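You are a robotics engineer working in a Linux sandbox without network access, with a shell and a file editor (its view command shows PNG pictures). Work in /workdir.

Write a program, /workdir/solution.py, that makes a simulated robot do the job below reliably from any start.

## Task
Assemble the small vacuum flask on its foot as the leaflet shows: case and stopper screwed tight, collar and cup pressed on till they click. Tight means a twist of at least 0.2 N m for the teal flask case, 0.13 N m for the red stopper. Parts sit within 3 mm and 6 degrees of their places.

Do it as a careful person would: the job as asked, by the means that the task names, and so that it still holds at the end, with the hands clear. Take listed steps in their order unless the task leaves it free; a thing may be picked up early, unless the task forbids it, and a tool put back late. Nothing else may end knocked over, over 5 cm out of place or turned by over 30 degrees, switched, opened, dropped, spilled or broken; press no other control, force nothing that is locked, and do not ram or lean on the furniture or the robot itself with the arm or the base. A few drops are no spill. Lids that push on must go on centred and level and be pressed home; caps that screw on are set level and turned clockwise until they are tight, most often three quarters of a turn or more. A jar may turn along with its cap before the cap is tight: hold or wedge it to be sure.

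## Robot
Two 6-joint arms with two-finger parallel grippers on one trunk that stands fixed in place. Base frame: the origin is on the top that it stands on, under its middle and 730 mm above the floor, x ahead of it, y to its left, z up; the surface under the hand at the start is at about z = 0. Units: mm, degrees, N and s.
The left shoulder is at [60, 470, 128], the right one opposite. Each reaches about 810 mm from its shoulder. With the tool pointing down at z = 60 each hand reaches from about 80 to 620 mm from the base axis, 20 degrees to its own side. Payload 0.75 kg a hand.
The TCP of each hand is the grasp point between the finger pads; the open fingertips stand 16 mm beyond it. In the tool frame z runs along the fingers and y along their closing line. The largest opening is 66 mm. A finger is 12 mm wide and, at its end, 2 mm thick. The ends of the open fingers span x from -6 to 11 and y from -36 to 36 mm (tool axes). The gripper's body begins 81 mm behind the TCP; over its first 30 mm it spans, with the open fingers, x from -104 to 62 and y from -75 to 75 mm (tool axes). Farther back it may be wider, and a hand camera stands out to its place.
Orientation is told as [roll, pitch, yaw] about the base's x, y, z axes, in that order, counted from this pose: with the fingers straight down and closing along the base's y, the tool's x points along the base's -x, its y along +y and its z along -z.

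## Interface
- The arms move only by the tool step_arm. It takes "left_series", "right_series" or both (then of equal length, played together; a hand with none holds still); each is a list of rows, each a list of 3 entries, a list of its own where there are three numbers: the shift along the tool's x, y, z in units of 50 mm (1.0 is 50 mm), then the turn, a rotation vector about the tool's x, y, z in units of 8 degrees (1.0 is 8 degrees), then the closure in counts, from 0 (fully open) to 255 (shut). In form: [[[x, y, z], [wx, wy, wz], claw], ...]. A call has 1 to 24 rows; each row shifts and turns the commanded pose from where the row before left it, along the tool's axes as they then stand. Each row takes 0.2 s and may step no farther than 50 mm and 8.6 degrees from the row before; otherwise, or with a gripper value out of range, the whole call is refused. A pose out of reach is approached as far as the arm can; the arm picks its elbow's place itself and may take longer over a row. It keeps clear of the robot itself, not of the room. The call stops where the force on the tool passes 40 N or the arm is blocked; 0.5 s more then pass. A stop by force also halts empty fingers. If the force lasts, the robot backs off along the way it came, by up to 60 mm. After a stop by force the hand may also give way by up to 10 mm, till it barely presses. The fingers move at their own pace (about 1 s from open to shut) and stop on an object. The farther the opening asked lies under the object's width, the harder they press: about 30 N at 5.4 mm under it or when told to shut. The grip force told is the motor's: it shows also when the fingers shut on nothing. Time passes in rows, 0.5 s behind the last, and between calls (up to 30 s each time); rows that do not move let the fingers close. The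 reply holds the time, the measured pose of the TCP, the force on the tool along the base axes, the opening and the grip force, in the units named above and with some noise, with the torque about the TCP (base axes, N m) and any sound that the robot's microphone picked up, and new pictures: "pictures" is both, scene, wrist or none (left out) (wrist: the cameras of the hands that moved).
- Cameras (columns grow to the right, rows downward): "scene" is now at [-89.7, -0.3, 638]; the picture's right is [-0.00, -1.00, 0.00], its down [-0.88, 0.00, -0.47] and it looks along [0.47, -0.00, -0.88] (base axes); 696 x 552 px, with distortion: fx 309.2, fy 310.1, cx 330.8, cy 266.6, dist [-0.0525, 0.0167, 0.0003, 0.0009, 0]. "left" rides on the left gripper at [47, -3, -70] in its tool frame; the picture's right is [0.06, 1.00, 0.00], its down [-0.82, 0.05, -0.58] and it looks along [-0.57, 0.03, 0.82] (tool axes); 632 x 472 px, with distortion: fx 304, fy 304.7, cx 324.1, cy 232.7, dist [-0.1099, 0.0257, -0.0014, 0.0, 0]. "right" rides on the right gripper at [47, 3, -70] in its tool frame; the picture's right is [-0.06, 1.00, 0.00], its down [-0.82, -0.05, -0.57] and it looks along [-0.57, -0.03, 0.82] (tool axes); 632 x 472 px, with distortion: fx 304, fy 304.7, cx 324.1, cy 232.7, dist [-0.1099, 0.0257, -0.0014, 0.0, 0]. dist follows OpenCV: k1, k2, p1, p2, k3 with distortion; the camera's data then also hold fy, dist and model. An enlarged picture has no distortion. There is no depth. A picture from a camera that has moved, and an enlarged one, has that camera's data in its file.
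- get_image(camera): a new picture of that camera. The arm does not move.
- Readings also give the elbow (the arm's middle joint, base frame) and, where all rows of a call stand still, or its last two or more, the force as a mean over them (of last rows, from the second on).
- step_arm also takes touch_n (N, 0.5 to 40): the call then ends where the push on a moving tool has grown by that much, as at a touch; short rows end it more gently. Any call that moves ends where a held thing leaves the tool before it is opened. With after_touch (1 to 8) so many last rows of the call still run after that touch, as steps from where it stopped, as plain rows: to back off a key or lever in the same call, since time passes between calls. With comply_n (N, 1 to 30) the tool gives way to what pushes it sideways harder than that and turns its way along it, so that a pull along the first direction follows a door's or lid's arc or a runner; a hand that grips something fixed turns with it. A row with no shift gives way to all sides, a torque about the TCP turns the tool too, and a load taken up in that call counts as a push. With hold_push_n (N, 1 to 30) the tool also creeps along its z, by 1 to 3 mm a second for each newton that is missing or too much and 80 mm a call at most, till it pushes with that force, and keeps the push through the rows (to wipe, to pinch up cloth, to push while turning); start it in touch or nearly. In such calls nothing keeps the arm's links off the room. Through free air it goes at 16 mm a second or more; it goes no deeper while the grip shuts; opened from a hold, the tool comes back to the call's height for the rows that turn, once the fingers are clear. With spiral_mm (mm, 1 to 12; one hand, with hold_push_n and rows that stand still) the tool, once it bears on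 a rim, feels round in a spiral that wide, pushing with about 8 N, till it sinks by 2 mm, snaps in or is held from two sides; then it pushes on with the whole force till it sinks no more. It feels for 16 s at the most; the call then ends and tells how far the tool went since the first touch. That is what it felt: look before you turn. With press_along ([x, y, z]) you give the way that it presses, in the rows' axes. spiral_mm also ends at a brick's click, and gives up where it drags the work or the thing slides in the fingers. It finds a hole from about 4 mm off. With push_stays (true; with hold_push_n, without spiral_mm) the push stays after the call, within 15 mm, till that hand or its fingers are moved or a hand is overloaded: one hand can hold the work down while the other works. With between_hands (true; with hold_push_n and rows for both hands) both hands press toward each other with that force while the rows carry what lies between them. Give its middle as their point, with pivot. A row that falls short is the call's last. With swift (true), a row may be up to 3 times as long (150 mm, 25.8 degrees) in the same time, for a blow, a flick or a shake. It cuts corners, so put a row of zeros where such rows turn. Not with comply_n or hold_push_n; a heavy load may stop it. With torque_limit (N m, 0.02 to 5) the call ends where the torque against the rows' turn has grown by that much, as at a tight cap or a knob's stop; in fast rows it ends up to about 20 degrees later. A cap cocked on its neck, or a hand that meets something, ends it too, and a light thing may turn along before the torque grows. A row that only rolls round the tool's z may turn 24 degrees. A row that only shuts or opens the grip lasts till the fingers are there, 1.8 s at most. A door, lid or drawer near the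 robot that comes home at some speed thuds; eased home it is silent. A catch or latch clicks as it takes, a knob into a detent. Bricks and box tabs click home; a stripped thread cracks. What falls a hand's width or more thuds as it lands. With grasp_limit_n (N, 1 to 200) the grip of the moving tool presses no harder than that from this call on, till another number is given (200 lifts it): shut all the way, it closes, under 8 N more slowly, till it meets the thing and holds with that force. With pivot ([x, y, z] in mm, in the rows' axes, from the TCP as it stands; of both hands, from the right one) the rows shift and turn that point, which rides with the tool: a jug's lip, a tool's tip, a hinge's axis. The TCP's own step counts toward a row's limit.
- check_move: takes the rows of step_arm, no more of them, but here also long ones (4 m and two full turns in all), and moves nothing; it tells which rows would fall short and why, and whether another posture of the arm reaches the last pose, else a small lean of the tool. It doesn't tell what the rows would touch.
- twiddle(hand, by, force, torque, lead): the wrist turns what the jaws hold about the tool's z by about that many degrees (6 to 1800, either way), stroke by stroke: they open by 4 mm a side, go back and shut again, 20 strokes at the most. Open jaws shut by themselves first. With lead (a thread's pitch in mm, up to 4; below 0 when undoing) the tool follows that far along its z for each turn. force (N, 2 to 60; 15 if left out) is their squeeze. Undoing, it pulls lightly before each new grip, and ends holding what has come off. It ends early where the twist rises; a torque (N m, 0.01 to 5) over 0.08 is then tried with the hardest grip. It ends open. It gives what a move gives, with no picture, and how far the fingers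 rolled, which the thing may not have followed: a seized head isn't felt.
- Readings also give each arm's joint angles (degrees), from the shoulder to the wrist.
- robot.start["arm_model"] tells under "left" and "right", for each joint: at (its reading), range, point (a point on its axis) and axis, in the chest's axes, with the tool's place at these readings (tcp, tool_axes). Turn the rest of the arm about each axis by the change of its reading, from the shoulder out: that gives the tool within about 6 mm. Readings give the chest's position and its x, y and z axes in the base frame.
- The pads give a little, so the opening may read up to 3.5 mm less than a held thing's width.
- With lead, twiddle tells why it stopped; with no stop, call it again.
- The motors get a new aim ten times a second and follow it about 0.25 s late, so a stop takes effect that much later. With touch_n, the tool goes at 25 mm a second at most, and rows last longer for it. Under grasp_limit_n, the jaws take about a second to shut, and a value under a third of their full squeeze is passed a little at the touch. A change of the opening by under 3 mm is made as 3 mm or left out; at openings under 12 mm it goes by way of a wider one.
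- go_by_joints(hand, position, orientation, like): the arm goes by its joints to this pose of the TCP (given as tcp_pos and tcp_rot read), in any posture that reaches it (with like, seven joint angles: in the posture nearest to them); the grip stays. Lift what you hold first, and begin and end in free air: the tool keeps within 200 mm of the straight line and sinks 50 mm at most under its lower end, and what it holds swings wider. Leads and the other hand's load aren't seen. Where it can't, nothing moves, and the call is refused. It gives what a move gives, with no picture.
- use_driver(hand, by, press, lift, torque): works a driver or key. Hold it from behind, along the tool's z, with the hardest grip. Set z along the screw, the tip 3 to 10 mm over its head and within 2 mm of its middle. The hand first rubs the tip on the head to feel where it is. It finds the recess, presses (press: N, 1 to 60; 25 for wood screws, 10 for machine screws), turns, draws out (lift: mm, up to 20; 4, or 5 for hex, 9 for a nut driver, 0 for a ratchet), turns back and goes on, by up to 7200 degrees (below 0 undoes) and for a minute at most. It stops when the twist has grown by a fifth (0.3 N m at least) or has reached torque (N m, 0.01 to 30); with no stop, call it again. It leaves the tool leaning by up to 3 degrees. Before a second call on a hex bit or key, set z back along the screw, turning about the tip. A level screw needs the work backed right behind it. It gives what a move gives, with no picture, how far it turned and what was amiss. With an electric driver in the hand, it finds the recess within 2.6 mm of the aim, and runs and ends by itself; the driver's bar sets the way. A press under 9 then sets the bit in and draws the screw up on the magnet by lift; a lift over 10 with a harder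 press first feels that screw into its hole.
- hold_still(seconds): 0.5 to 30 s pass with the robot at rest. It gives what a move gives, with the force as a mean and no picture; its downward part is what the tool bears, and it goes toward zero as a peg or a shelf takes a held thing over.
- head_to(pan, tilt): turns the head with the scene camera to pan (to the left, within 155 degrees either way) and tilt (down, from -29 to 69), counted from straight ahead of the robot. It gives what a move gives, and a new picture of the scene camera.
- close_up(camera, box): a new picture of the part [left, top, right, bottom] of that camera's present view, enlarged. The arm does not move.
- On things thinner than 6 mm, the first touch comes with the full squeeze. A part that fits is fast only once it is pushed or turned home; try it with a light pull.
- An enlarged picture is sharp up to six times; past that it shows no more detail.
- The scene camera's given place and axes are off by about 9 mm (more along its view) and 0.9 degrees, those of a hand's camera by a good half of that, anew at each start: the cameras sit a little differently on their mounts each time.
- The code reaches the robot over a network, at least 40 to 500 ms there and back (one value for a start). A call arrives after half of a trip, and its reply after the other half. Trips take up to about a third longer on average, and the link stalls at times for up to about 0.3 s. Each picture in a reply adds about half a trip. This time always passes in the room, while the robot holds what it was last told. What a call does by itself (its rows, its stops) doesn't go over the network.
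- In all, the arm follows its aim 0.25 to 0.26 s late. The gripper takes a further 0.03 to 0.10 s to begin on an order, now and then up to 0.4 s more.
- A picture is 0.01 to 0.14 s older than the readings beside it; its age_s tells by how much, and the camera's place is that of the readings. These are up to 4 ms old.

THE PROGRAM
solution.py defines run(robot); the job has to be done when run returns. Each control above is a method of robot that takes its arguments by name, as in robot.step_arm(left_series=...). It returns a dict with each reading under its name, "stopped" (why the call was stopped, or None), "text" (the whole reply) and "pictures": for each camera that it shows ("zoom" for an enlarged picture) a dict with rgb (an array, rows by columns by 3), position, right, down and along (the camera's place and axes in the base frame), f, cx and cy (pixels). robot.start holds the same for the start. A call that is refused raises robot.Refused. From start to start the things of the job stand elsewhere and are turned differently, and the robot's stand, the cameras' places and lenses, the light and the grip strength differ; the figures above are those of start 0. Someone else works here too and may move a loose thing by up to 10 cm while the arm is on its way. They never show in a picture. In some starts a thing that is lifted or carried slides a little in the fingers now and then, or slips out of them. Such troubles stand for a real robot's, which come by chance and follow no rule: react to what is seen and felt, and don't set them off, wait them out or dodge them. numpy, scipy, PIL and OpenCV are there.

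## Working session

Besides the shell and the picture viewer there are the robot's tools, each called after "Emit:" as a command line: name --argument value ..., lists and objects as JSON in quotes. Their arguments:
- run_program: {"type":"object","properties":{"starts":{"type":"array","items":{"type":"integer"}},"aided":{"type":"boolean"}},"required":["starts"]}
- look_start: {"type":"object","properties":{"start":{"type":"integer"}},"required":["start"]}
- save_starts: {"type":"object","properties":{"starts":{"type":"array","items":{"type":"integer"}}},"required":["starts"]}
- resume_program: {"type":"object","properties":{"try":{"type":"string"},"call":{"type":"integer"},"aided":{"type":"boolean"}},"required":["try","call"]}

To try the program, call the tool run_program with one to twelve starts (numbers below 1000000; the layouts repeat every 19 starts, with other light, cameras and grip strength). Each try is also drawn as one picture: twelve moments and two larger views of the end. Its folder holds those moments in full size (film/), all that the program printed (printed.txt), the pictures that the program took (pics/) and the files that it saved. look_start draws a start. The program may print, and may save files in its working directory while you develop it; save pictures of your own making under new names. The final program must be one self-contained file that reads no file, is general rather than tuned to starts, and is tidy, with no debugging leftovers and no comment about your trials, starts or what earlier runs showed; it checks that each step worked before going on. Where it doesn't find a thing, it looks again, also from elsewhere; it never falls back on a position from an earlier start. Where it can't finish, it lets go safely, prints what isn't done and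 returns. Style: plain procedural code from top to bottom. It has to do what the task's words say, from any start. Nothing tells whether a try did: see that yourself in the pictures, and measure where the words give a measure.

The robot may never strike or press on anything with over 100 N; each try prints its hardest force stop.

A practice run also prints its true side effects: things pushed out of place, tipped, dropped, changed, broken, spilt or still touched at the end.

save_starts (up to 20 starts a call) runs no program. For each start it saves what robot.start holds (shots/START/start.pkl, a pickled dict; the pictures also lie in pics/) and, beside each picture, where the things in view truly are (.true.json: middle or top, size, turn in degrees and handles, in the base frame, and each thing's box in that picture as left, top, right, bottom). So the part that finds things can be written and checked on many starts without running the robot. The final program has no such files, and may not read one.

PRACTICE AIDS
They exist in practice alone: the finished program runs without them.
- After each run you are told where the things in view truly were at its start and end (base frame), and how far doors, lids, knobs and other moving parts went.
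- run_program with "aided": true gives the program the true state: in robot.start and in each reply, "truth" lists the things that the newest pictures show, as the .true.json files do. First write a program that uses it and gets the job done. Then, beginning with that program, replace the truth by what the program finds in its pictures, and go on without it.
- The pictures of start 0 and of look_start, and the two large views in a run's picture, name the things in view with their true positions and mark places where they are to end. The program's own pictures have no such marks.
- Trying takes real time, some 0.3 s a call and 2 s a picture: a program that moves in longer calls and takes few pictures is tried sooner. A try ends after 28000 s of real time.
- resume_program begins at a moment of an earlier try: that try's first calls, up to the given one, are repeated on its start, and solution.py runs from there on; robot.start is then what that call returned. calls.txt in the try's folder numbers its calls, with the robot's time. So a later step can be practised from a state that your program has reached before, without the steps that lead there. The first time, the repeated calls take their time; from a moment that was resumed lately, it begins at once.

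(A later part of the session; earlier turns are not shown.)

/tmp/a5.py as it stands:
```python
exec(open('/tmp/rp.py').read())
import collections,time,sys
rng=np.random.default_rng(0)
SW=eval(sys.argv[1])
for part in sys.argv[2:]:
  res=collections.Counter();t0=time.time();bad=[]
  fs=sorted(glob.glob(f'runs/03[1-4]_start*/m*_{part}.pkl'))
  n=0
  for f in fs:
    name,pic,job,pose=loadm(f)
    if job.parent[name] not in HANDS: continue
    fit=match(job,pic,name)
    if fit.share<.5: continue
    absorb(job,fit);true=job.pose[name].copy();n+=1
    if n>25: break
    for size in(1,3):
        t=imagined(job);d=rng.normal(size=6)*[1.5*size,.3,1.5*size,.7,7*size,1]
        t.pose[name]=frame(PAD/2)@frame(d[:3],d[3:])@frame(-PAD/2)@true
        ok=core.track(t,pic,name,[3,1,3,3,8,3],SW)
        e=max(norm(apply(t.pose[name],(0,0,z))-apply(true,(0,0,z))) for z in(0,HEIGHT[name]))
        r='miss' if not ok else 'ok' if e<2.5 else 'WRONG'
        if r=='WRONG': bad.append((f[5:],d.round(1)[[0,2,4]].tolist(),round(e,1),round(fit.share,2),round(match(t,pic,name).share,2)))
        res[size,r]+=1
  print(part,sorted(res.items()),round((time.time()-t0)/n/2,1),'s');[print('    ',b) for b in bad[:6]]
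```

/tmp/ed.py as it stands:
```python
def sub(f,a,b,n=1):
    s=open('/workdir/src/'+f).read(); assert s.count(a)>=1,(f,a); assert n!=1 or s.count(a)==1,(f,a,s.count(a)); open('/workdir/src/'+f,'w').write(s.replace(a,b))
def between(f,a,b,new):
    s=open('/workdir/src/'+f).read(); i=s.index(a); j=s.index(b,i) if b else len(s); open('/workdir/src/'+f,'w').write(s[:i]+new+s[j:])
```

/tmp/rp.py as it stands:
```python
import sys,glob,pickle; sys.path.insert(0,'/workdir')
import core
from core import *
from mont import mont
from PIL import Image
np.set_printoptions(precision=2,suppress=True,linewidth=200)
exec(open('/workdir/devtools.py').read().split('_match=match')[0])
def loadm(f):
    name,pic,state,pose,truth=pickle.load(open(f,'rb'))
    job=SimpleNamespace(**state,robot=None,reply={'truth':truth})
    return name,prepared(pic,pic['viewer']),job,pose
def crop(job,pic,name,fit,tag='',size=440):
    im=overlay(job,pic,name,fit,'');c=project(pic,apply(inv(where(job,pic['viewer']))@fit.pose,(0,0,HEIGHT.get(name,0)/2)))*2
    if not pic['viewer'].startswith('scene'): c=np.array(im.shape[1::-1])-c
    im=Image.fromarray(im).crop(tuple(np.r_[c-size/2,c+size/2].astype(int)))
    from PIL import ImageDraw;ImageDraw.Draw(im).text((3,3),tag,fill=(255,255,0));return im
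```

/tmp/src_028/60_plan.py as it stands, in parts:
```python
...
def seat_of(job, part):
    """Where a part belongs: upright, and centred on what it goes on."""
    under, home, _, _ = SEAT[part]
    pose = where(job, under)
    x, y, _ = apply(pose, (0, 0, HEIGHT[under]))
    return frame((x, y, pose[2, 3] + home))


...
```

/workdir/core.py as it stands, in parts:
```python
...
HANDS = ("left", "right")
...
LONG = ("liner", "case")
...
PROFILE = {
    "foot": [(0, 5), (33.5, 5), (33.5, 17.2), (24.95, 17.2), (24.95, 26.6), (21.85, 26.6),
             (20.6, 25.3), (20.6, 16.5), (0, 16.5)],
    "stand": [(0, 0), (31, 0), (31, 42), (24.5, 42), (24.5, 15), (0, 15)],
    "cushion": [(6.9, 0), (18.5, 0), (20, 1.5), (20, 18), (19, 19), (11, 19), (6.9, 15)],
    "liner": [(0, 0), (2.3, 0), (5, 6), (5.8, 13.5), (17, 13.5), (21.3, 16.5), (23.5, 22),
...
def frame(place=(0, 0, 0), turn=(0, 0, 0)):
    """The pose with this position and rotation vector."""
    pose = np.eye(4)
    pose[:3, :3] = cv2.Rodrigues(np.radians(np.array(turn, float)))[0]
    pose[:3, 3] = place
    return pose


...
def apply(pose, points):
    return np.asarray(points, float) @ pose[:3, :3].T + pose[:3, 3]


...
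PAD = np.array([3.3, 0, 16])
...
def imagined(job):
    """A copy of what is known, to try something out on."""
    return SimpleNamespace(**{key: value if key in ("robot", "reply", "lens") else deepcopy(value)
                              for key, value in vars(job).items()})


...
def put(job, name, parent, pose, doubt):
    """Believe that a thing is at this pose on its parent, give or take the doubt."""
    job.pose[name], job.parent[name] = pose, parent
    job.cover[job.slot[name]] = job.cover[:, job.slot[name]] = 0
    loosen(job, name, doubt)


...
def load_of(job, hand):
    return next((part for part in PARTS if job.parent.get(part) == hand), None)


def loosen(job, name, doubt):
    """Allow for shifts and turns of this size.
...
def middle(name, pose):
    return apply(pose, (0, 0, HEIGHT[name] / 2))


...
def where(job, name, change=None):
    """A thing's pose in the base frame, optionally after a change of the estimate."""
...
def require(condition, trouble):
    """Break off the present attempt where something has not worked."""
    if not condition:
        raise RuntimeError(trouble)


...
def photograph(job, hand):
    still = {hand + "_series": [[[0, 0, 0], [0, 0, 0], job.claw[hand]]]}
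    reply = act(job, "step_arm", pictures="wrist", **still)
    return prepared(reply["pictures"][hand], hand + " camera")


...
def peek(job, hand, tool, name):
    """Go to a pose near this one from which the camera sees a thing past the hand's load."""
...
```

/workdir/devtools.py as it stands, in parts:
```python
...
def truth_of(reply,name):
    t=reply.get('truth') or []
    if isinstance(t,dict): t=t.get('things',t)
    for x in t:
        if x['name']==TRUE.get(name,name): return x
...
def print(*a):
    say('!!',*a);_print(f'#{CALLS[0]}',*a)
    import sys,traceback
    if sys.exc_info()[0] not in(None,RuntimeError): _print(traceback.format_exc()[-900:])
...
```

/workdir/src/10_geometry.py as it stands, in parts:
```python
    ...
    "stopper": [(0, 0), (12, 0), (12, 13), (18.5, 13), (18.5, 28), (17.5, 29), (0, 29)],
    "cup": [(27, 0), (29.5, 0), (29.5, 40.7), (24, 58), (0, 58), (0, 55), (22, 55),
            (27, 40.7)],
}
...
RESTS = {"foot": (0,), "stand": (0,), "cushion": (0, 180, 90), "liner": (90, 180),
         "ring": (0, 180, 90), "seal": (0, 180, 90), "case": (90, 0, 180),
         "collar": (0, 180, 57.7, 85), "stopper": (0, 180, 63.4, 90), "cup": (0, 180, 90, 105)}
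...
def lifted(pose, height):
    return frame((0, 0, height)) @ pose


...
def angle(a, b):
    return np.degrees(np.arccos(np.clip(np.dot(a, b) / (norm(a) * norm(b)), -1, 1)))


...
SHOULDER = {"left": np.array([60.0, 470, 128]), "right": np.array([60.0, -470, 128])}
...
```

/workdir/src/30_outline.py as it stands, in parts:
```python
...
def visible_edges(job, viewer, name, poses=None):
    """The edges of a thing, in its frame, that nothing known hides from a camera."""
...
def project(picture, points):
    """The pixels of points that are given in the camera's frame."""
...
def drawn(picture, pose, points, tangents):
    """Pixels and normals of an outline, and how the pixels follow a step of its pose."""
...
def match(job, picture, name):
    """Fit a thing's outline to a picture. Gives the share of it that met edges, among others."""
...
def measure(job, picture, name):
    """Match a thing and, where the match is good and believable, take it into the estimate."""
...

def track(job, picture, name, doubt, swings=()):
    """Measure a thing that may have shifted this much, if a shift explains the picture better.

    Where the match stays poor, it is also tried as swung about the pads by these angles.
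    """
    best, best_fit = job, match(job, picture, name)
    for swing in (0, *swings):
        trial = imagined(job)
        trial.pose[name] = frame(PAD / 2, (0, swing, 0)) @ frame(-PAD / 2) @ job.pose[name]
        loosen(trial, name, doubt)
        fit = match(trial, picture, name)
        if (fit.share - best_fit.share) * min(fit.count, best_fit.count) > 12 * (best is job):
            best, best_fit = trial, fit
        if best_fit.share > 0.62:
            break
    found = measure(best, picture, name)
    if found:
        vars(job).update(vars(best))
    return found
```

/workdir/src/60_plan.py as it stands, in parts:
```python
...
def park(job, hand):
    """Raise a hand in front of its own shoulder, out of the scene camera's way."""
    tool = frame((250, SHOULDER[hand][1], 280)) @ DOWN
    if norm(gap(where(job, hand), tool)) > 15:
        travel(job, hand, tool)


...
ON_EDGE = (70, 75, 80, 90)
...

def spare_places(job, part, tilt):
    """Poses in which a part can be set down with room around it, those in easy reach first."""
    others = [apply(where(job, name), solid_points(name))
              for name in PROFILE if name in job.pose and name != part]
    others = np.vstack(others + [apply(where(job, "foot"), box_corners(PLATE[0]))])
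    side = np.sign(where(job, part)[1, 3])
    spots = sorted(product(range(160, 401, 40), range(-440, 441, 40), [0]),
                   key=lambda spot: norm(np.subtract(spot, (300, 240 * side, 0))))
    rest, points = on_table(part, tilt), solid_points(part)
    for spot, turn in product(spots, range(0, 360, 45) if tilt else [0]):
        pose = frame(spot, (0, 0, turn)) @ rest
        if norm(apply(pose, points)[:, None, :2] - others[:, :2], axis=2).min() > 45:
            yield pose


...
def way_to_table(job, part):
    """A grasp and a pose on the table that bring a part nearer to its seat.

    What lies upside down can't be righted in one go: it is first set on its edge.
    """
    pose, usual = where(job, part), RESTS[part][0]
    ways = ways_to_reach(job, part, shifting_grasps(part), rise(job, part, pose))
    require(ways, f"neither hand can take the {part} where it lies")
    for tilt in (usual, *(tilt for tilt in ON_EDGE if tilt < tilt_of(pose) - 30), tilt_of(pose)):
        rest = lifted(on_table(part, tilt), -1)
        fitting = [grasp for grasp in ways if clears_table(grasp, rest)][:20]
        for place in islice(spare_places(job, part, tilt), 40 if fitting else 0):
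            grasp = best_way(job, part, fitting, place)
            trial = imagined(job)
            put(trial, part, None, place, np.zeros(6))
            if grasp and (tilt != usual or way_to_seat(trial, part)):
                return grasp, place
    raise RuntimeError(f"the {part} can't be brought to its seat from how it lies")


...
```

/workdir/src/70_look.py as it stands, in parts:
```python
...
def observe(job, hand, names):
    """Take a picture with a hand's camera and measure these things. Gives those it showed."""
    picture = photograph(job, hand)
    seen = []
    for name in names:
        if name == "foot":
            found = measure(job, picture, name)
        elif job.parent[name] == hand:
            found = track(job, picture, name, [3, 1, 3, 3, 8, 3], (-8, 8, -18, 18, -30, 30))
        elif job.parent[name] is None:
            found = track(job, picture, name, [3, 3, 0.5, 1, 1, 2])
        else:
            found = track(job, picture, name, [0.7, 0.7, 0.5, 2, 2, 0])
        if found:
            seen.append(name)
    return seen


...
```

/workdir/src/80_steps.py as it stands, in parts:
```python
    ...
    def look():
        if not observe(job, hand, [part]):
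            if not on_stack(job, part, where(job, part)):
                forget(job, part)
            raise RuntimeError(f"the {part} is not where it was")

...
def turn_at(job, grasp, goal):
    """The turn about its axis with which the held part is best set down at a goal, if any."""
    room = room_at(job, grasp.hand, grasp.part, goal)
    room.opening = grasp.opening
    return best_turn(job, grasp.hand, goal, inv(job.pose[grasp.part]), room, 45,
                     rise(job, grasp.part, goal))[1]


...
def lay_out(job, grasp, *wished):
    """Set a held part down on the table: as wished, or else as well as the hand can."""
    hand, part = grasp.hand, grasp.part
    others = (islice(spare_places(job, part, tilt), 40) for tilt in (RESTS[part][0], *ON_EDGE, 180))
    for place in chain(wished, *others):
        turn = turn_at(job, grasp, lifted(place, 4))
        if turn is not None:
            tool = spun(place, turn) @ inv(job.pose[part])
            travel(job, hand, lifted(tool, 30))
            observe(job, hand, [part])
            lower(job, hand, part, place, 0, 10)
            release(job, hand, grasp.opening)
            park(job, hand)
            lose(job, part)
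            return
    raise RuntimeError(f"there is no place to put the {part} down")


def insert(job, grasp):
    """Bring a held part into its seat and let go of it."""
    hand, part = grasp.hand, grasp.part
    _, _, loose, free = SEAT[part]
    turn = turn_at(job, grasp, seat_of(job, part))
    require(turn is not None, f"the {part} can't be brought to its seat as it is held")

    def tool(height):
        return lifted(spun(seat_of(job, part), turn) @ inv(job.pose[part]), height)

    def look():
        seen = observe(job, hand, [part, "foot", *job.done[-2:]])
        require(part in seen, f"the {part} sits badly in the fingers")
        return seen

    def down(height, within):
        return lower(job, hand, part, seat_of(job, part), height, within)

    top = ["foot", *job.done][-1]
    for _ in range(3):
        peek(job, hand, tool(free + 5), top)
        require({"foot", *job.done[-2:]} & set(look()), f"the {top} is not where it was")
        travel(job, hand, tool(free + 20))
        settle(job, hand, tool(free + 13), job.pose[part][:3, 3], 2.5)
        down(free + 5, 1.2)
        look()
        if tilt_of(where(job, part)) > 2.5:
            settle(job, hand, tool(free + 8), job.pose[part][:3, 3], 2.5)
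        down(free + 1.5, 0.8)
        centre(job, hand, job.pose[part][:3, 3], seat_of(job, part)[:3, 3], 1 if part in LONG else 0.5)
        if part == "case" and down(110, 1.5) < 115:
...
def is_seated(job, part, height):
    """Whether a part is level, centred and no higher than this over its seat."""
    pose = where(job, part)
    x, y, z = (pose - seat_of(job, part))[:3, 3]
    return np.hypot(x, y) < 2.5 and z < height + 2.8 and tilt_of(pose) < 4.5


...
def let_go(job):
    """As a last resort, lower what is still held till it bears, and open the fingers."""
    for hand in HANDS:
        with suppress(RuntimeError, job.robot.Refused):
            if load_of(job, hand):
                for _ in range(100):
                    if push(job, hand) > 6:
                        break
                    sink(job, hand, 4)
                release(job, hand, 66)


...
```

View /tmp/a.png

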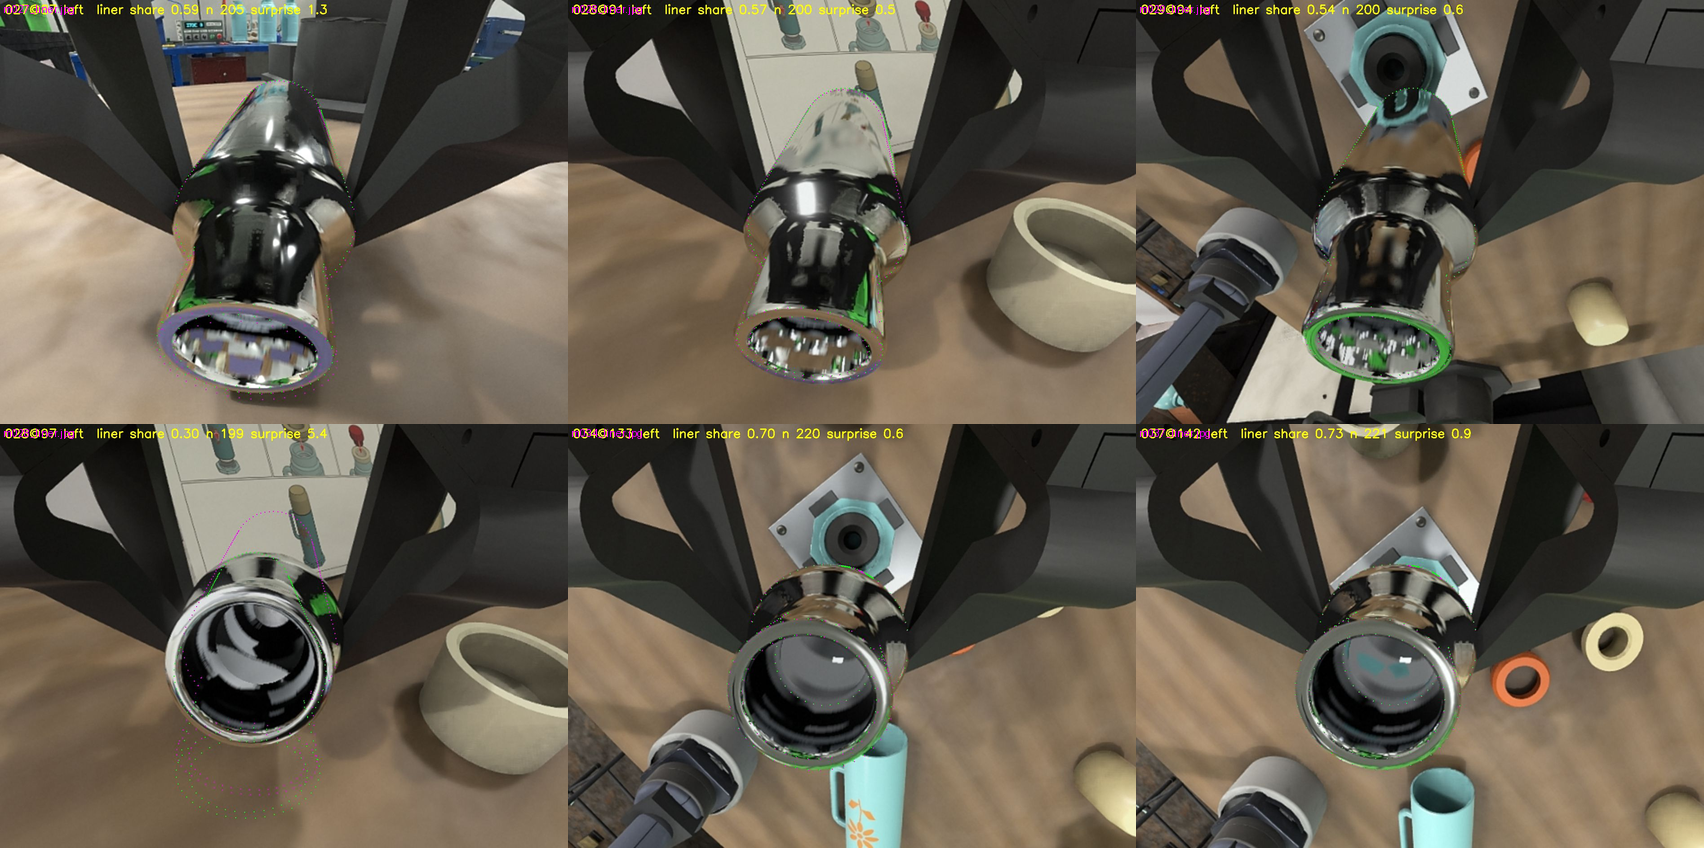

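```bash
cd /workdir; python3 - <<'E'
exec(open('/tmp/ed.py').read())
between('30_outline.py','def track(',None,'''def likely_slides(job, picture, part):
    """The few poses, slid and swung between the pads, in which a held part meets most edges."""
    viewer, size = picture["viewer"], picture["size"]
    view, ridges = inv(job.pose[viewer]), cv2.GaussianBlur(picture["ridges"], (0, 0), 1.5)
    shifts = np.mgrid[-12:12:33j, 0:1, -12:12:33j].reshape(3, -1).T
    scored = []
    for swing in range(-44, 45, 2):
        pose = frame(PAD / 2, (0, swing, 0)) @ frame(-PAD / 2) @ job.pose[part]
        poses = {job.parent[part]: np.eye(4), viewer: job.pose[viewer], part: pose}
        points, tangents = visible_edges(job, viewer, part, poses)
        every = slice(None, None, max(1, len(points) // 100))
        a, b = drawn(picture, view @ pose, points[every], tangents[every])[1].T
        pixels = project(picture, apply(view, apply(pose, points[every]) + shifts[:, None]))
        u, v = np.clip(pixels.round(), 0, size - 1).astype(int).transpose(2, 0, 1)
        score = (ridges[v, u] * np.c_[a * a - b * b, 2 * a * b]).sum(2).mean(1)
        scored.append((score.max(), swing, frame(shifts[score.argmax()]) @ pose))
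    chosen = {}
    for _, swing, pose in sorted(scored, key=lambda entry: -entry[0]):
        if len(chosen) < 3 and all(abs(swing - other) > 3 for other in chosen):
            chosen[swing] = pose
    return chosen.values()


def track(job, picture, name, doubt, guesses=()):
    """Measure a thing that may have shifted, if a shift explains the picture clearly better."""
    unmoved = match(job, picture, name)
    best = 12, job
    for guess in (job.pose[name], *guesses):
        trial = imagined(job)
        trial.pose[name] = guess
        loosen(trial, name, doubt)
        fit = match(trial, picture, name)
        gain = (fit.share - unmoved.share) * fit.count
        if gain > best[0]:
            best = gain, trial
    found = measure(best[1], picture, name)
    if found:
        vars(job).update(vars(best[1]))
    return found


''')
sub('70_look.py','''found = track(job, picture, name, [3, 1, 3, 3, 8, 3], (-8, 8, -18, 18, -30, 30))''','''slides = likely_slides(job, picture, name)
            found = track(job, picture, name, [1.5, 1, 1.5, 3, 3, 3], slides)''')
E
./build.sh devtools.py
sed -i 's/ok=core.track(t,pic,name,\[3,1,3,3,8,3\],SW)/ok=core.track(t,pic,name,SW,likely_slides(t,pic,name))/' /tmp/a5.py
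sed -i 's/round(e,1),round(fit.share,2),round(match(t,pic,name).share,2)/round(float(e),1),round(float(fit.share),2),round(float(match(t,pic,name).share),2)/' /tmp/a5.py
export OMP_NUM_THREADS=1; python3 /tmp/a5.py "[1.5,1,1.5,3,3,3]" liner case ring cup > /tmp/o1 & python3 /tmp/a5.py "[1.5,1,1.5,3,3,3]" cushion seal collar stopper >/tmp/o2; wait; cat /tmp/o1 /tmp/o2
```

```text
liner [((1, 'WRONG'), 7), ((1, 'ok'), 18), ((3, 'WRONG'), 6), ((3, 'miss'), 1), ((3, 'ok'), 18)] 2.1 s
     ('031_start4/m032_liner.pkl', [-1.9, 0.9, -5.3], 2.7, 0.61, 0.57)
     ('031_start4/m032_liner.pkl', [-1.3, -1.9, 5.2], 3.0, 0.61, 0.69)
     ('031_start4/m035_liner.pkl', [0.2, -2.0, 3.5], 4.0, 0.55, 0.66)
     ('031_start4/m035_liner.pkl', [-0.7, 3.9, -15.0], 3.4, 0.55, 0.72)
     ('031_start4/m038_liner.pkl', [-3.4, -0.9, -0.5], 3.2, 0.58, 0.68)
     ('031_start4/m038_liner.pkl', [3.1, 6.4, 17.7], 5.1, 0.58, 0.61)
case [((1, 'ok'), 25), ((3, 'WRONG'), 1), ((3, 'ok'), 24)] 1.6 s
     ('032_start8/m069_case.pkl', [0.7, -1.8, -81.9], 232.8, 0.75, 0.7)
ring [((1, 'ok'), 25), ((3, 'ok'), 25)] 0.6 s
cup [((1, 'ok'), 25), ((3, 'miss'), 1), ((3, 'ok'), 24)] 1.2 s
cushion [((1, 'WRONG'), 2), ((1, 'ok'), 23), ((3, 'WRONG'), 3), ((3, 'miss'), 2), ((3, 'ok'), 20)] 0.7 s
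     ('031_start4/m017_cushion.pkl', [2.7, 0.5, -0.0], 3.1, 0.76, 0.75)
     ('032_start4/m017_cushion.pkl', [-0.7, 3.9, -15.0], 3.8, 0.76, 0.74)
     ('032_start7/m018_cushion.pkl', [0.6, -3.5, -4.1], 2.7, 0.81, 0.78)
     ('033_start4/m017_cushion.pkl', [-1.0, -1.8, 4.5], 3.0, 0.74, 0.75)
     ('033_start4/m017_cushion.pkl', [-4.3, -1.3, -26.5], 3.1, 0.74, 0.75)
seal [((1, 'WRONG'), 1), ((1, 'miss'), 1), ((1, 'ok'), 23), ((3, 'WRONG'), 6), ((3, 'miss'), 5), ((3, 'ok'), 14)] 0.7 s
     ('031_start0/m054_seal.pkl', [-0.7, 0.2, -5.5], 2.6, 0.55, 0.68)
     ('031_start0/m056_seal.pkl', [1.3, 2.9, 7.5], 3.4, 0.52, 0.55)
     ('031_start0/m060_seal.pkl', [6.6, -1.1, -4.0], 2.9, 0.63, 0.63)
     ('032_start4/m053_seal.pkl', [2.5, -2.3, -2.8], 2.9, 0.89, 0.91)
     ('032_start4/m067_seal.pkl', [-3.4, -2.0, 21.3], 3.5, 0.87, 0.87)
     ('032_start4/m071_seal.pkl', [-5.1, 4.9, 41.0], 3.1, 0.86, 0.83)
collar [((1, 'ok'), 25), ((3, 'ok'), 25)] 0.7 s
stopper [((1, 'ok'), 25), ((3, 'miss'), 2), ((3, 'ok'), 23)] 0.8 s
```

```bash
cd /workdir; grep -n "TURN\|heard\|SEATED\|!!" runs/034_start10/dev.txt | tail -32 | sed 's/step_arm //; s/  */ /g' | cut -c1-230; grep -B14 "cup sits askew" runs/034_start10/dev.txt | sed "s/step_arm //; s/  */ /g" | cut -c1-210
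```

```text
157:SEATED liner 0 True [ 0.3 -0.3 -0. ] 0.1 ([250.0, -71.0, 99.0], 0)
217:SEATED ring 0 True [-0.1 0. 1.5] 0.4 ([250.0, -72.0, 152.0], 0)
279:SEATED seal 0 True [-0.4 -0.2 0.8] 0.4 ([250.0, -72.0, 172.0], 0)
358:SEATED case 8 True [-0.4 -0.2 7.4] 0.4 ([256.0, -60.0, 113.0], 0)
389: TURN False j6 139.2 T [0.04, 0.1, 0.06] helper [-0.3, -0.5, 0.6] 280.2 [('stopper', 15.0, 114.0), ('collar', 11.0, 108.0), ('case', 110.0, -60.0), ('foot', 15.0, -92.0)]
402: TURN False j6 140.4 T [-0.2, -0.01, 0.02] helper [-1.0, 0.6, -0.1] 280.2 [('stopper', 15.0, 114.0), ('collar', 11.0, 108.0), ('case', 109.0, 0.0), ('foot', 16.0, -92.0)]
414: TURN False j6 139.3 T [-0.2, 0.2, 0.08] helper [0.7, 0.1, 0.4] 280.2 [('stopper', 15.0, 114.0), ('collar', 11.0, 108.0), ('case', 106.0, 60.0), ('foot', 15.0, -92.0)]
430: TURN True j6 26.8 T [0.04, -0.11, -0.07] helper [0.0, -0.1, 0.6] 280.2 [('stopper', 15.0, 114.0), ('collar', 11.0, 108.0), ('case', 106.0, -118.0), ('foot', 16.0, -91.0)]
432: TURN True j6 27.9 T [0.1, -0.12, 0.04] helper [0.2, 0.0, 0.6] 280.2 [('stopper', 15.0, 114.0), ('collar', 11.0, 108.0), ('case', 106.0, -119.0), ('foot', 16.0, -92.0)]
441:SEATED case 0 True [-0.1 0.4 0.4] 0.5 ([256.0, -60.0, 105.0], 0)
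500:SEATED collar 1.3 True [-0. 0.2 2.2] 0.6 ([250.0, -70.0, 194.0], 0)
516: #364 610.9s r {'right_series': 10, 'hold_push_n': 23, 'press_along': [0.06962006984451832, 0.005231602795823283, 0.9975598609642586]} at [243.2 -74. 221.1] F [2.8, 2.3, 26.6] open 38.0 grip 0.2 heard: snap
524:SEATED collar 0 True [0.2 0.2 0.7] 0.4 ([250.0, -70.0, 193.0], 0)
582:SEATED stopper 10 True [0. 0. 9.8] 0.8 ([250.0, -70.0, 212.0], 0)
610: TURN False j6 139.3 T [-0.11, 0.08, 0.05] helper [-0.3, 0.2, 0.1] 280.2 [('stopper', 209.0, 117.0), ('collar', 193.0, 138.0), ('case', 105.0, -119.0), ('foot', 15.0, -92.0)]
619: #434 715.2s r {'right_series': 1} at [244.2 -73.8 234.9] F [-1.8, -4.0, 1.1] open 36.2 grip 22.7 heard: pop
625:!! Trouble: the collar has sprung loose.
630:SEATED stopper 10 True [0. 0.3 8.5] 1.1 ([250.0, -70.0, 211.0], 0)
651: #459 756.1s r {'right_series': 10, 'hold_push_n': 23, 'press_along': [0.05923007629764046, -0.009106802164969854, 0.9982028171749987]} at [245.1 -74.7 220.6] F [1.2, 2.4, 26.4] open 43.2 grip 0.3 heard: snap
659:SEATED collar 0 True [0.3 0.2 0.8] 0.9 ([250.0, -70.0, 193.0], 0)
685: TURN False j6 138.7 T [-0.06, 0.12, 0.08] helper [0.3, -0.4, 0.5] 282.2 [('stopper', 207.0, -174.0), ('collar', 193.0, 120.0), ('case', 105.0, -119.0), ('foot', 16.0, -92.0)]
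701: TURN False j6 139.3 T [-0.13, 0.16, 0.12] helper [0.1, 0.0, -0.2] 282.5 [('stopper', 205.0, -107.0), ('collar', 193.0, 108.0), ('case', 105.0, -119.0), ('foot', 15.0, -92.0)]
714: TURN False j6 139.2 T [-0.04, 0.05, 0.1] helper [-0.3, -0.3, 0.7] 282.5 [('stopper', 204.0, 2.0), ('collar', 194.0, 73.0), ('case', 106.0, -119.0), ('foot', 17.0, -92.0)]
755: TURN True j6 -152.2 T [0.14, -0.04, -0.26] helper [-1.7, 1.2, 4.7] 190.8 [('stopper', 203.0, -3.0), ('collar', 193.0, 73.0), ('case', 105.0, -119.0), ('foot', 16.0, -92.0)]
757: TURN True j6 -150.6 T [0.08, -0.01, 0.04] helper [-2.1, 1.0, 6.6] 190.6 [('stopper', 203.0, -4.0), ('collar', 193.0, 73.0), ('case', 105.0, -119.0), ('foot', 16.0, -92.0)]
768:SEATED stopper 0 True [ 0.3 -0.3 0.5] 0.5 ([250.0, -70.0, 203.0], 0)
841:SEATED cup 1.5 True [-0.2 0.1 1.9] 0.4 ([250.0, -70.0, 195.0], 0)
857: #613 1040.9s r {'right_series': 10, 'hold_push_n': 16, 'press_along': [0.034249821398910744, -0.004360639852361381, 0.999403789543656]} at [244.4 -73.5 240.8] F [2.3, 3.4, 18.7] open 19.7 grip 0.1 heard: snap
865:SEATED cup 0 False [-0.8 0.2 3.8] 1.0 ([250.0, -70.0, 194.0], 0)
866:!! Trouble: the cup sits askew.
871:SEATED cup 1.5 True [-1.7 0.3 3.8] 2.1 ([250.0, -70.0, 194.0], 0)
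880:!! The flask is assembled.
 #608 1032.4s r {'right_series': 1} at [245.8 -72.6 267.5] F [0.4, 1.6, 0.3] open 19.7 grip 0.1 
 173@609 right cup share 0.85 n 191 surprise 1.3 step [ 0.02 -0.27 0.71 -0.03 0.07 0. ] sd [0.3 0.28 0.55] est-true [-4.77 -2.05 2.87] tilt 0.5/0
 #610 1034.7s r {'right_series': 2} at [245.9 -72.9 247.6] F [2.2, 5.1, 2.4] open 19.7 grip 0.1 
 #611 1035.5s r {'right_series': 1} at [245.6 -72.8 245.5] F [1.0, 5.3, 3.1] open 19.7 grip 0.0 
 #612 1038.2s r {'right_series': 10, 'hold_push_n': 8, 'press_along': [0.00824434714685332, -0.00379767175437923, 0.9999588033661028]} at [244.7 -73.5 241.6] F [2.5, 3.9, 9.7] open 19.7 grip 0.2 
 #613 1040.9s r {'right_series': 10, 'hold_push_n': 16, 'press_along': [0.034249821398910744, -0.004360639852361381, 0.999403789543656]} at [244.4 -73.5 240.8] F [2.3, 3.4, 18.7] open 19.7 grip 0.1 heard: snap
 #614 1041.8s go_by_joints r {} at [244.6 -73.6 241.2] F [-0.2, -1.2, 2.4] open 19.7 grip 0.1 
 #615 1042.8s r {'right_series': 2} at [244.2 -74.7 253.3] F [-2.6, -2.9, -2.9] open 19.7 grip 0.1 
 #616 1044.3s r {'right_series': 2} at [244.8 -74.6 255. ] F [-1.2, -3.4, -1.5] open 59.7 grip 0.1 
 #617 1046.0s r {'right_series': 5} at [243.5 -77.9 299.7] F [-0.8, -4.4, -3.4] open 59.7 grip 0.1 
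> inspect right cup 0
 174@618 right foot share 0.96 n 160 surprise 0.8 step [ 0.56 -0.17 -0.69 -0.03 -0.05 -0.02] sd [1.02 0.94 0.42] est-true [-5.53 -0.79 -3.57] tilt 0.2/0
 175@618 right cup share 0.86 n 263 surprise 1.0 step [-0.79 0.19 3.95 0.98 0.19 0.06] sd [3.1 3.1 4.15] est-true [-5.32 -1.86 4.95] tilt 1.0/0
SEATED cup 0 False [-0.8 0.2 3.8] 1.0 ([250.0, -70.0, 194.0], 0)
!! Trouble: the cup sits askew.
```

```bash
cd /workdir; python3 - <<'E'
exec(open('/tmp/ed.py').read())
sub('30_outline.py','''    best = 12, job
''','''    best = 4, job
''')
sub('30_outline.py','''        gain = (fit.share - unmoved.share) * fit.count
        if gain > best[0]:''','''        gain = (fit.share - max(unmoved.share, 0.3)) * fit.count
        if gain > best[0] + 8:''')
sub('30_outline.py','''    for swing in range(-44, 45, 2):''','''    for swing in range(-76, 77, 2) if part in LONG else range(-39, 40, 3):''')
E
./build.sh devtools.py
cat > /tmp/a6.py <<'E'
exec(open('/tmp/rp.py').read())
data=[]
for f in sorted(glob.glob('runs/03[1-4]_start*/m*_cup.pkl')):
    name,pic,job,pose=loadm(f)
    t=truth_of(job.reply,'cup')
    if pic['viewer'].startswith('scene') or not t or job.parent['cup'] in HANDS: continue
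    put(job,'cup',job.parent['cup'],job.pose['cup'],[2,2,5,1,1,0]);data.append((pic,job,t))
print(len(data),data[0][2])
for top,zs,zt in[(24,40.7,58),(24.4,40.7,58),(24.4,41.5,58),(24.4,40,58),(24.8,40.7,58),(24,42,58),(24.4,42,58),(24.4,43,58)]:
    core.PROFILE['cup']=[(27,0),(29.5,0),(29.5,zs),(top,zt),(0,zt),(0,55),(22,55),(27,40.7)]
    r=[]
    for pic,job,t in data:
        fit=match(job,pic,'cup');r.append((fit.share,middle('cup',fit.pose)[2]-t['centre'][2],t['centre'][2]>100))
    r=np.array(r);hi=r[:,2]>0
    print(top,zs,'share',r[:,0].mean().round(3),'table',r[~hi,1].mean().round(2),r[~hi,1].std().round(2),'flask',r[hi,1].mean().round(2),r[hi,1].std().round(2))
E
python3 /tmp/a6.py
```

```text
45 {'name': 'cream cup', 'centre': [272.0, -320.0, 29.0], 'size': [59.0, 59.0, 58.0], 'yaw': -162.0, 'tilt': 0, 'foot_top_z': [0.0, 58.0]}
24 40.7 share 0.798 table 1.66 1.46 flask 3.17 0.88
24.4 40.7 share 0.813 table 1.67 3.09 flask 2.34 0.59
24.4 41.5 share 0.818 table 1.56 3.11 flask 2.22 0.56
24.4 40 share 0.806 table 1.21 1.32 flask 2.48 0.65
24.8 40.7 share 0.795 table 0.98 2.86 flask 1.73 0.63
24 42 share 0.788 table 1.59 1.62 flask 3.06 0.88
24.4 42 share 0.818 table 1.5 3.14 flask 2.17 0.56
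24.4 43 share 0.802 table 1.49 3.11 flask 2.08 0.56
```

```bash
cd /workdir; python3 - <<'E'
exec(open('/tmp/ed.py').read())
sub('10_geometry.py','''(29.5, 40.7), (24, 58), (0, 58), (0, 55), (22, 55),
            (27, 40.7)],''','''(29.5, 41.5), (24.4, 58), (0, 58), (0, 55), (22, 55), (27, 41)],''')
sub('80_steps.py','z < height + 2.8','z < height + 3.8')
sub('60_plan.py','''def spare_places(job, part, tilt):
    """Poses in which a part can be set down with room around it, those in easy reach first."""''','''def spare_places(job, hand, part, tilt):
    """Poses in which a part can be set down with room around it, those in easy reach first."""''')
sub('60_plan.py','''    side = np.sign(where(job, part)[1, 3])
''','')
sub('60_plan.py','''(300, 240 * side, 0))))''','''(300, SHOULDER[hand][1] / 2, 0))))''')
sub('60_plan.py','''        for place in islice(spare_places(job, part, tilt), 40 if fitting else 0):''','''        for place in islice(spare_places(job, ways[0].hand, part, tilt), 40 if fitting else 0):''')
sub('80_steps.py','''    others = (islice(spare_places(job, part, tilt), 40) for tilt in (RESTS[part][0], *ON_EDGE, 180))''','''    tilts = (90, 80, 100, 70, 110) if part in LONG else (0, *ON_EDGE, 180, 30)
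    others = (islice(spare_places(job, hand, part, tilt), 64) for tilt in tilts)''')
sub('80_steps.py','''    turn = turn_at(job, grasp, seat_of(job, part))
    require(turn is not None, f"the {part} can't be brought to its seat as it is held")

    def tool(height):''','''
    def best_side():
        turn = turn_at(job, grasp, seat_of(job, part))
        require(turn is not None, f"the {part} can't be brought to its seat as it is held")
        return turn

    def tool(height):''')
sub('80_steps.py','''        peek(job, hand, tool(free + 5), top)
        require({"foot", *job.done[-2:]} & set(look()), f"the {top} is not where it was")
''','''        turn, held = best_side(), job.pose[part]
        peek(job, hand, tool(free + 5), top)
        require({"foot", *job.done[-2:]} & set(look()), f"the {top} is not where it was")
        if angle(held[:3, 2], job.pose[part][:3, 2]) > 5:
            turn = best_side()
''')
sub('80_steps.py','''            if load_of(job, hand):
                for _ in range(100):''','''            if load_of(job, hand):
                park(job, hand)
                for _ in range(100):''')
E
./build.sh devtools.py; cat > /tmp/a7.py <<'E'
exec(open('/tmp/rp.py').read())
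import time
for f,part in(('runs/034_start4/m078_case.pkl','case'),('runs/034_start4/m034_liner.pkl','liner')):
  name,pic,job,pose=loadm(f)
  g=job.grasp;hand=g.hand;p0=job.pose[part]
  for swing in range(-75,76,15):
    job.pose[part]=frame(PAD/2,(0,swing,0))@frame(-PAD/2)@p0;t=time.time();r=None
    for tilt in (90,80,100,70,110):
        for k,place in enumerate(islice(spare_places(job,hand,part,tilt),64)):
            if turn_at(job,g,lifted(place,4)) is not None: r=(tilt,k,place[:3,3].round());break
        if r: break
    print(part,g.tilt,swing,'seat',turn_at(job,g,seat_of(job,part)),'table',r,round(time.time()-t,1))
E
python3 /tmp/a7.py
```

```text
case -90 -75 seat None table None 4.0
case -90 -60 seat None table None 4.7
case -90 -45 seat None table None 5.2
case -90 -30 seat None table (90, 0, array([ 178., -262.,   30.])) 0.1
case -90 -15 seat 280 table (90, 0, array([ 178., -262.,   30.])) 0.1
case -90 0 seat 300 table (90, 0, array([ 178., -262.,   30.])) 0.1
case -90 15 seat 300 table (90, 0, array([ 178., -262.,   30.])) 0.1
case -90 30 seat 290 table (90, 0, array([ 178., -262.,   30.])) 0.1
case -90 45 seat 270 table (90, 2, array([ 192., -160.,   30.])) 0.2
case -90 60 seat None table (80, 2, array([ 193., -160.,   29.])) 0.8
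case -90 75 seat None table (70, 2, array([ 240., -117.,   28.])) 1.8
liner -50 -75 seat None table (90, 0, array([187., 227.,  24.])) 0.1
liner -50 -60 seat None table (90, 0, array([187., 227.,  24.])) 0.1
liner -50 -45 seat None table (90, 0, array([187., 227.,  24.])) 0.1
liner -50 -30 seat 30 table (90, 0, array([187., 227.,  24.])) 0.1
liner -50 -15 seat 50 table (90, 0, array([187., 227.,  24.])) 0.2
liner -50 0 seat 50 table (90, 0, array([187., 227.,  24.])) 0.2
liner -50 15 seat 40 table (90, 0, array([187., 227.,  24.])) 0.2
liner -50 30 seat 20 table (80, 0, array([187., 227.,  19.])) 0.9
liner -50 45 seat 300 table (70, 0, array([190., 230.,  15.])) 1.9
liner -50 60 seat 290 table (70, 0, array([190., 230.,  15.])) 2.2
liner -50 75 seat 290 table (80, 0, array([187., 227.,  19.])) 1.1
```

Emit:
run_program --starts '[1,2,3,5]' --aided true

```text
start 1: the program ran to its end; ended at 1068 s after 590 calls; force stops 0; side effects: none; picture: runs/035_start1/film.png
truly, at the start (base frame, mm): black liner cushion middle [110.0, 10.0, 10.0], turned -40.0 degrees; silvered glass liner middle [177.0, -197.0, 24.0], turned 69.0 degrees; orange shoulder ring middle [405.0, 88.0, 7.0], turned -3.0 degrees; white mouth seal middle [275.0, 54.0, 6.0], turned 91.0 degrees; teal flask case middle [357.0, -205.0, 24.0], turned 160.0 degrees; cream pouring collar middle [220.0, 121.0, 11.0], turned -83.0 degrees; red stopper middle [121.0, -99.0, 15.0], turned 75.0 degrees; cream cup middle [199.0, -399.0, 29.0], turned -149.0 degrees; flask foot middle [250.0, -20.0, 16.0], turned -90.0 degrees; flask leaflet middle [574.0, -20.0, 133.0], turned -90.0 degrees
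truly, at the end (base frame, mm): teal flask case middle [257.0, -10.0, 105.0], turned -125.0 degrees; cream pouring collar middle [250.0, -20.0, 193.0], turned -155.0 degrees; red stopper middle [250.0, -20.0, 203.0], turned -88.0 degrees; cream cup middle [250.0, -20.0, 194.0], turned 119.0 degrees; burnt flower die middle [220.0, 590.0, 16.0], turned -90.0 degrees; silver foil guide middle [260.0, 770.0, 40.0], turned -90.0 degrees; new flower die middle [260.0, 770.0, 32.0], turned -90.0 degrees; black die frame middle [260.0, 770.0, 29.0], turned -90.0 degrees
#327 Trouble: the collar is not where it was.
#590 The flask is assembled.

start 2: the program ran to its end; ended at 1141 s after 607 calls; force stops 0; side effects: none; picture: runs/035_start2/film.png
truly, at the start (base frame, mm): black liner cushion middle [62.0, 321.0, 10.0], turned 40.0 degrees; silvered glass liner middle [9.0, 139.0, 24.0], turned -155.0 degrees; orange shoulder ring middle [241.0, 352.0, 7.0], turned 143.0 degrees; white mouth seal middle [378.0, 136.0, 6.0], turned -18.0 degrees; teal flask case middle [299.0, -254.0, 24.0], turned 91.0 degrees; cream pouring collar middle [310.0, 26.0, 11.0], turned -71.0 degrees; red stopper middle [225.0, -119.0, 15.0], turned 145.0 degrees; cream cup middle [48.0, -263.0, 29.0], turned 99.0 degrees; flask foot middle [200.0, 30.0, 16.0], turned -90.0 degrees; flask leaflet middle [524.0, 30.0, 133.0], turned -90.0 degrees; burnt flower die middle [170.0, 640.0, 16.0], turned -90.0 degrees
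truly, at the end (base frame, mm): teal flask case middle [204.0, 41.0, 105.0], turned -109.0 degrees; cream cup middle [199.0, 30.0, 195.0], turned 28.0 degrees; burnt flower die middle [170.0, 640.0, 16.0], turned -90.0 degrees; silver foil guide middle [210.0, 820.0, 40.0], turned -90.0 degrees; black die frame middle [210.0, 820.0, 29.0], turned -90.0 degrees
#129 Trouble: the ring is not where it was.
#607 The flask is assembled.

start 3: the program ran to its end; ended at 1011 s after 552 calls; force stops 0; side effects: none; picture: runs/035_start3/film.png
truly, at the start (base frame, mm): black liner cushion middle [441.0, 0.0, 10.0], turned 153.0 degrees; silvered glass liner middle [157.0, 26.0, 24.0], turned 130.0 degrees; orange shoulder ring middle [323.0, 281.0, 7.0], turned -17.0 degrees; white mouth seal middle [294.0, 174.0, 6.0], turned -106.0 degrees; teal flask case middle [326.0, -213.0, 24.0], turned -159.0 degrees; cream pouring collar middle [200.0, 219.0, 11.0], turned 97.0 degrees; red stopper middle [448.0, -101.0, 15.0], turned -56.0 degrees; cream cup middle [174.0, -213.0, 29.0], turned 31.0 degrees; flask foot middle [300.0, 30.0, 16.0], turned -90.0 degrees; flask leaflet middle [595.0, -4.0, 133.0], turned -90.0 degrees
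truly, at the end (base frame, mm): teal flask case middle [308.0, 39.0, 105.0], turned -133.0 degrees; cream cup middle [300.0, 30.0, 194.0], turned -53.0 degrees; burnt flower die middle [270.0, 640.0, 16.0], turned -90.0 degrees; silver foil guide middle [310.0, 820.0, 40.0], turned -90.0 degrees; black die frame middle [310.0, 820.0, 29.0], turned -90.0 degrees
#552 The flask is assembled.

start 5: the program ran to its end; ended at 1115 s after 586 calls; force stops 0; side effects: none; picture: runs/035_start5/film.png
truly, at the start (base frame, mm): black liner cushion middle [256.0, 46.0, 10.0], turned 38.0 degrees; silvered glass liner middle [442.0, -144.0, 24.0], turned -32.0 degrees; orange shoulder ring middle [193.0, -39.0, 7.0], turned 72.0 degrees; white mouth seal middle [465.0, 63.0, 6.0], turned 116.0 degrees; teal flask case middle [387.0, -471.0, 24.0], turned 74.0 degrees; cream pouring collar middle [156.0, -300.0, 11.0], turned -68.0 degrees; red stopper middle [399.0, -2.0, 15.0], turned -15.0 degrees; cream cup middle [322.0, -206.0, 29.0], turned 7.0 degrees; flask foot middle [300.0, -70.0, 16.0], turned -90.0 degrees; flask leaflet middle [623.0, -55.0, 133.0], turned -90.0 degrees
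truly, at the end (base frame, mm): teal flask case middle [307.0, -61.0, 105.0], turned -128.0 degrees; cream pouring collar middle [300.0, -70.0, 193.0], turned 98.0 degrees; red stopper middle [300.0, -70.0, 203.0], turned -71.0 degrees; cream cup middle [300.0, -70.0, 194.0], turned 16.0 degrees; burnt flower die middle [270.0, 540.0, 16.0], turned -90.0 degrees; silver foil guide middle [310.0, 720.0, 40.0], turned -90.0 degrees; new flower die middle [310.0, 720.0, 32.0], turned -90.0 degrees; black die frame middle [310.0, 720.0, 29.0], turned -90.0 degrees
#586 The flask is assembled.
```

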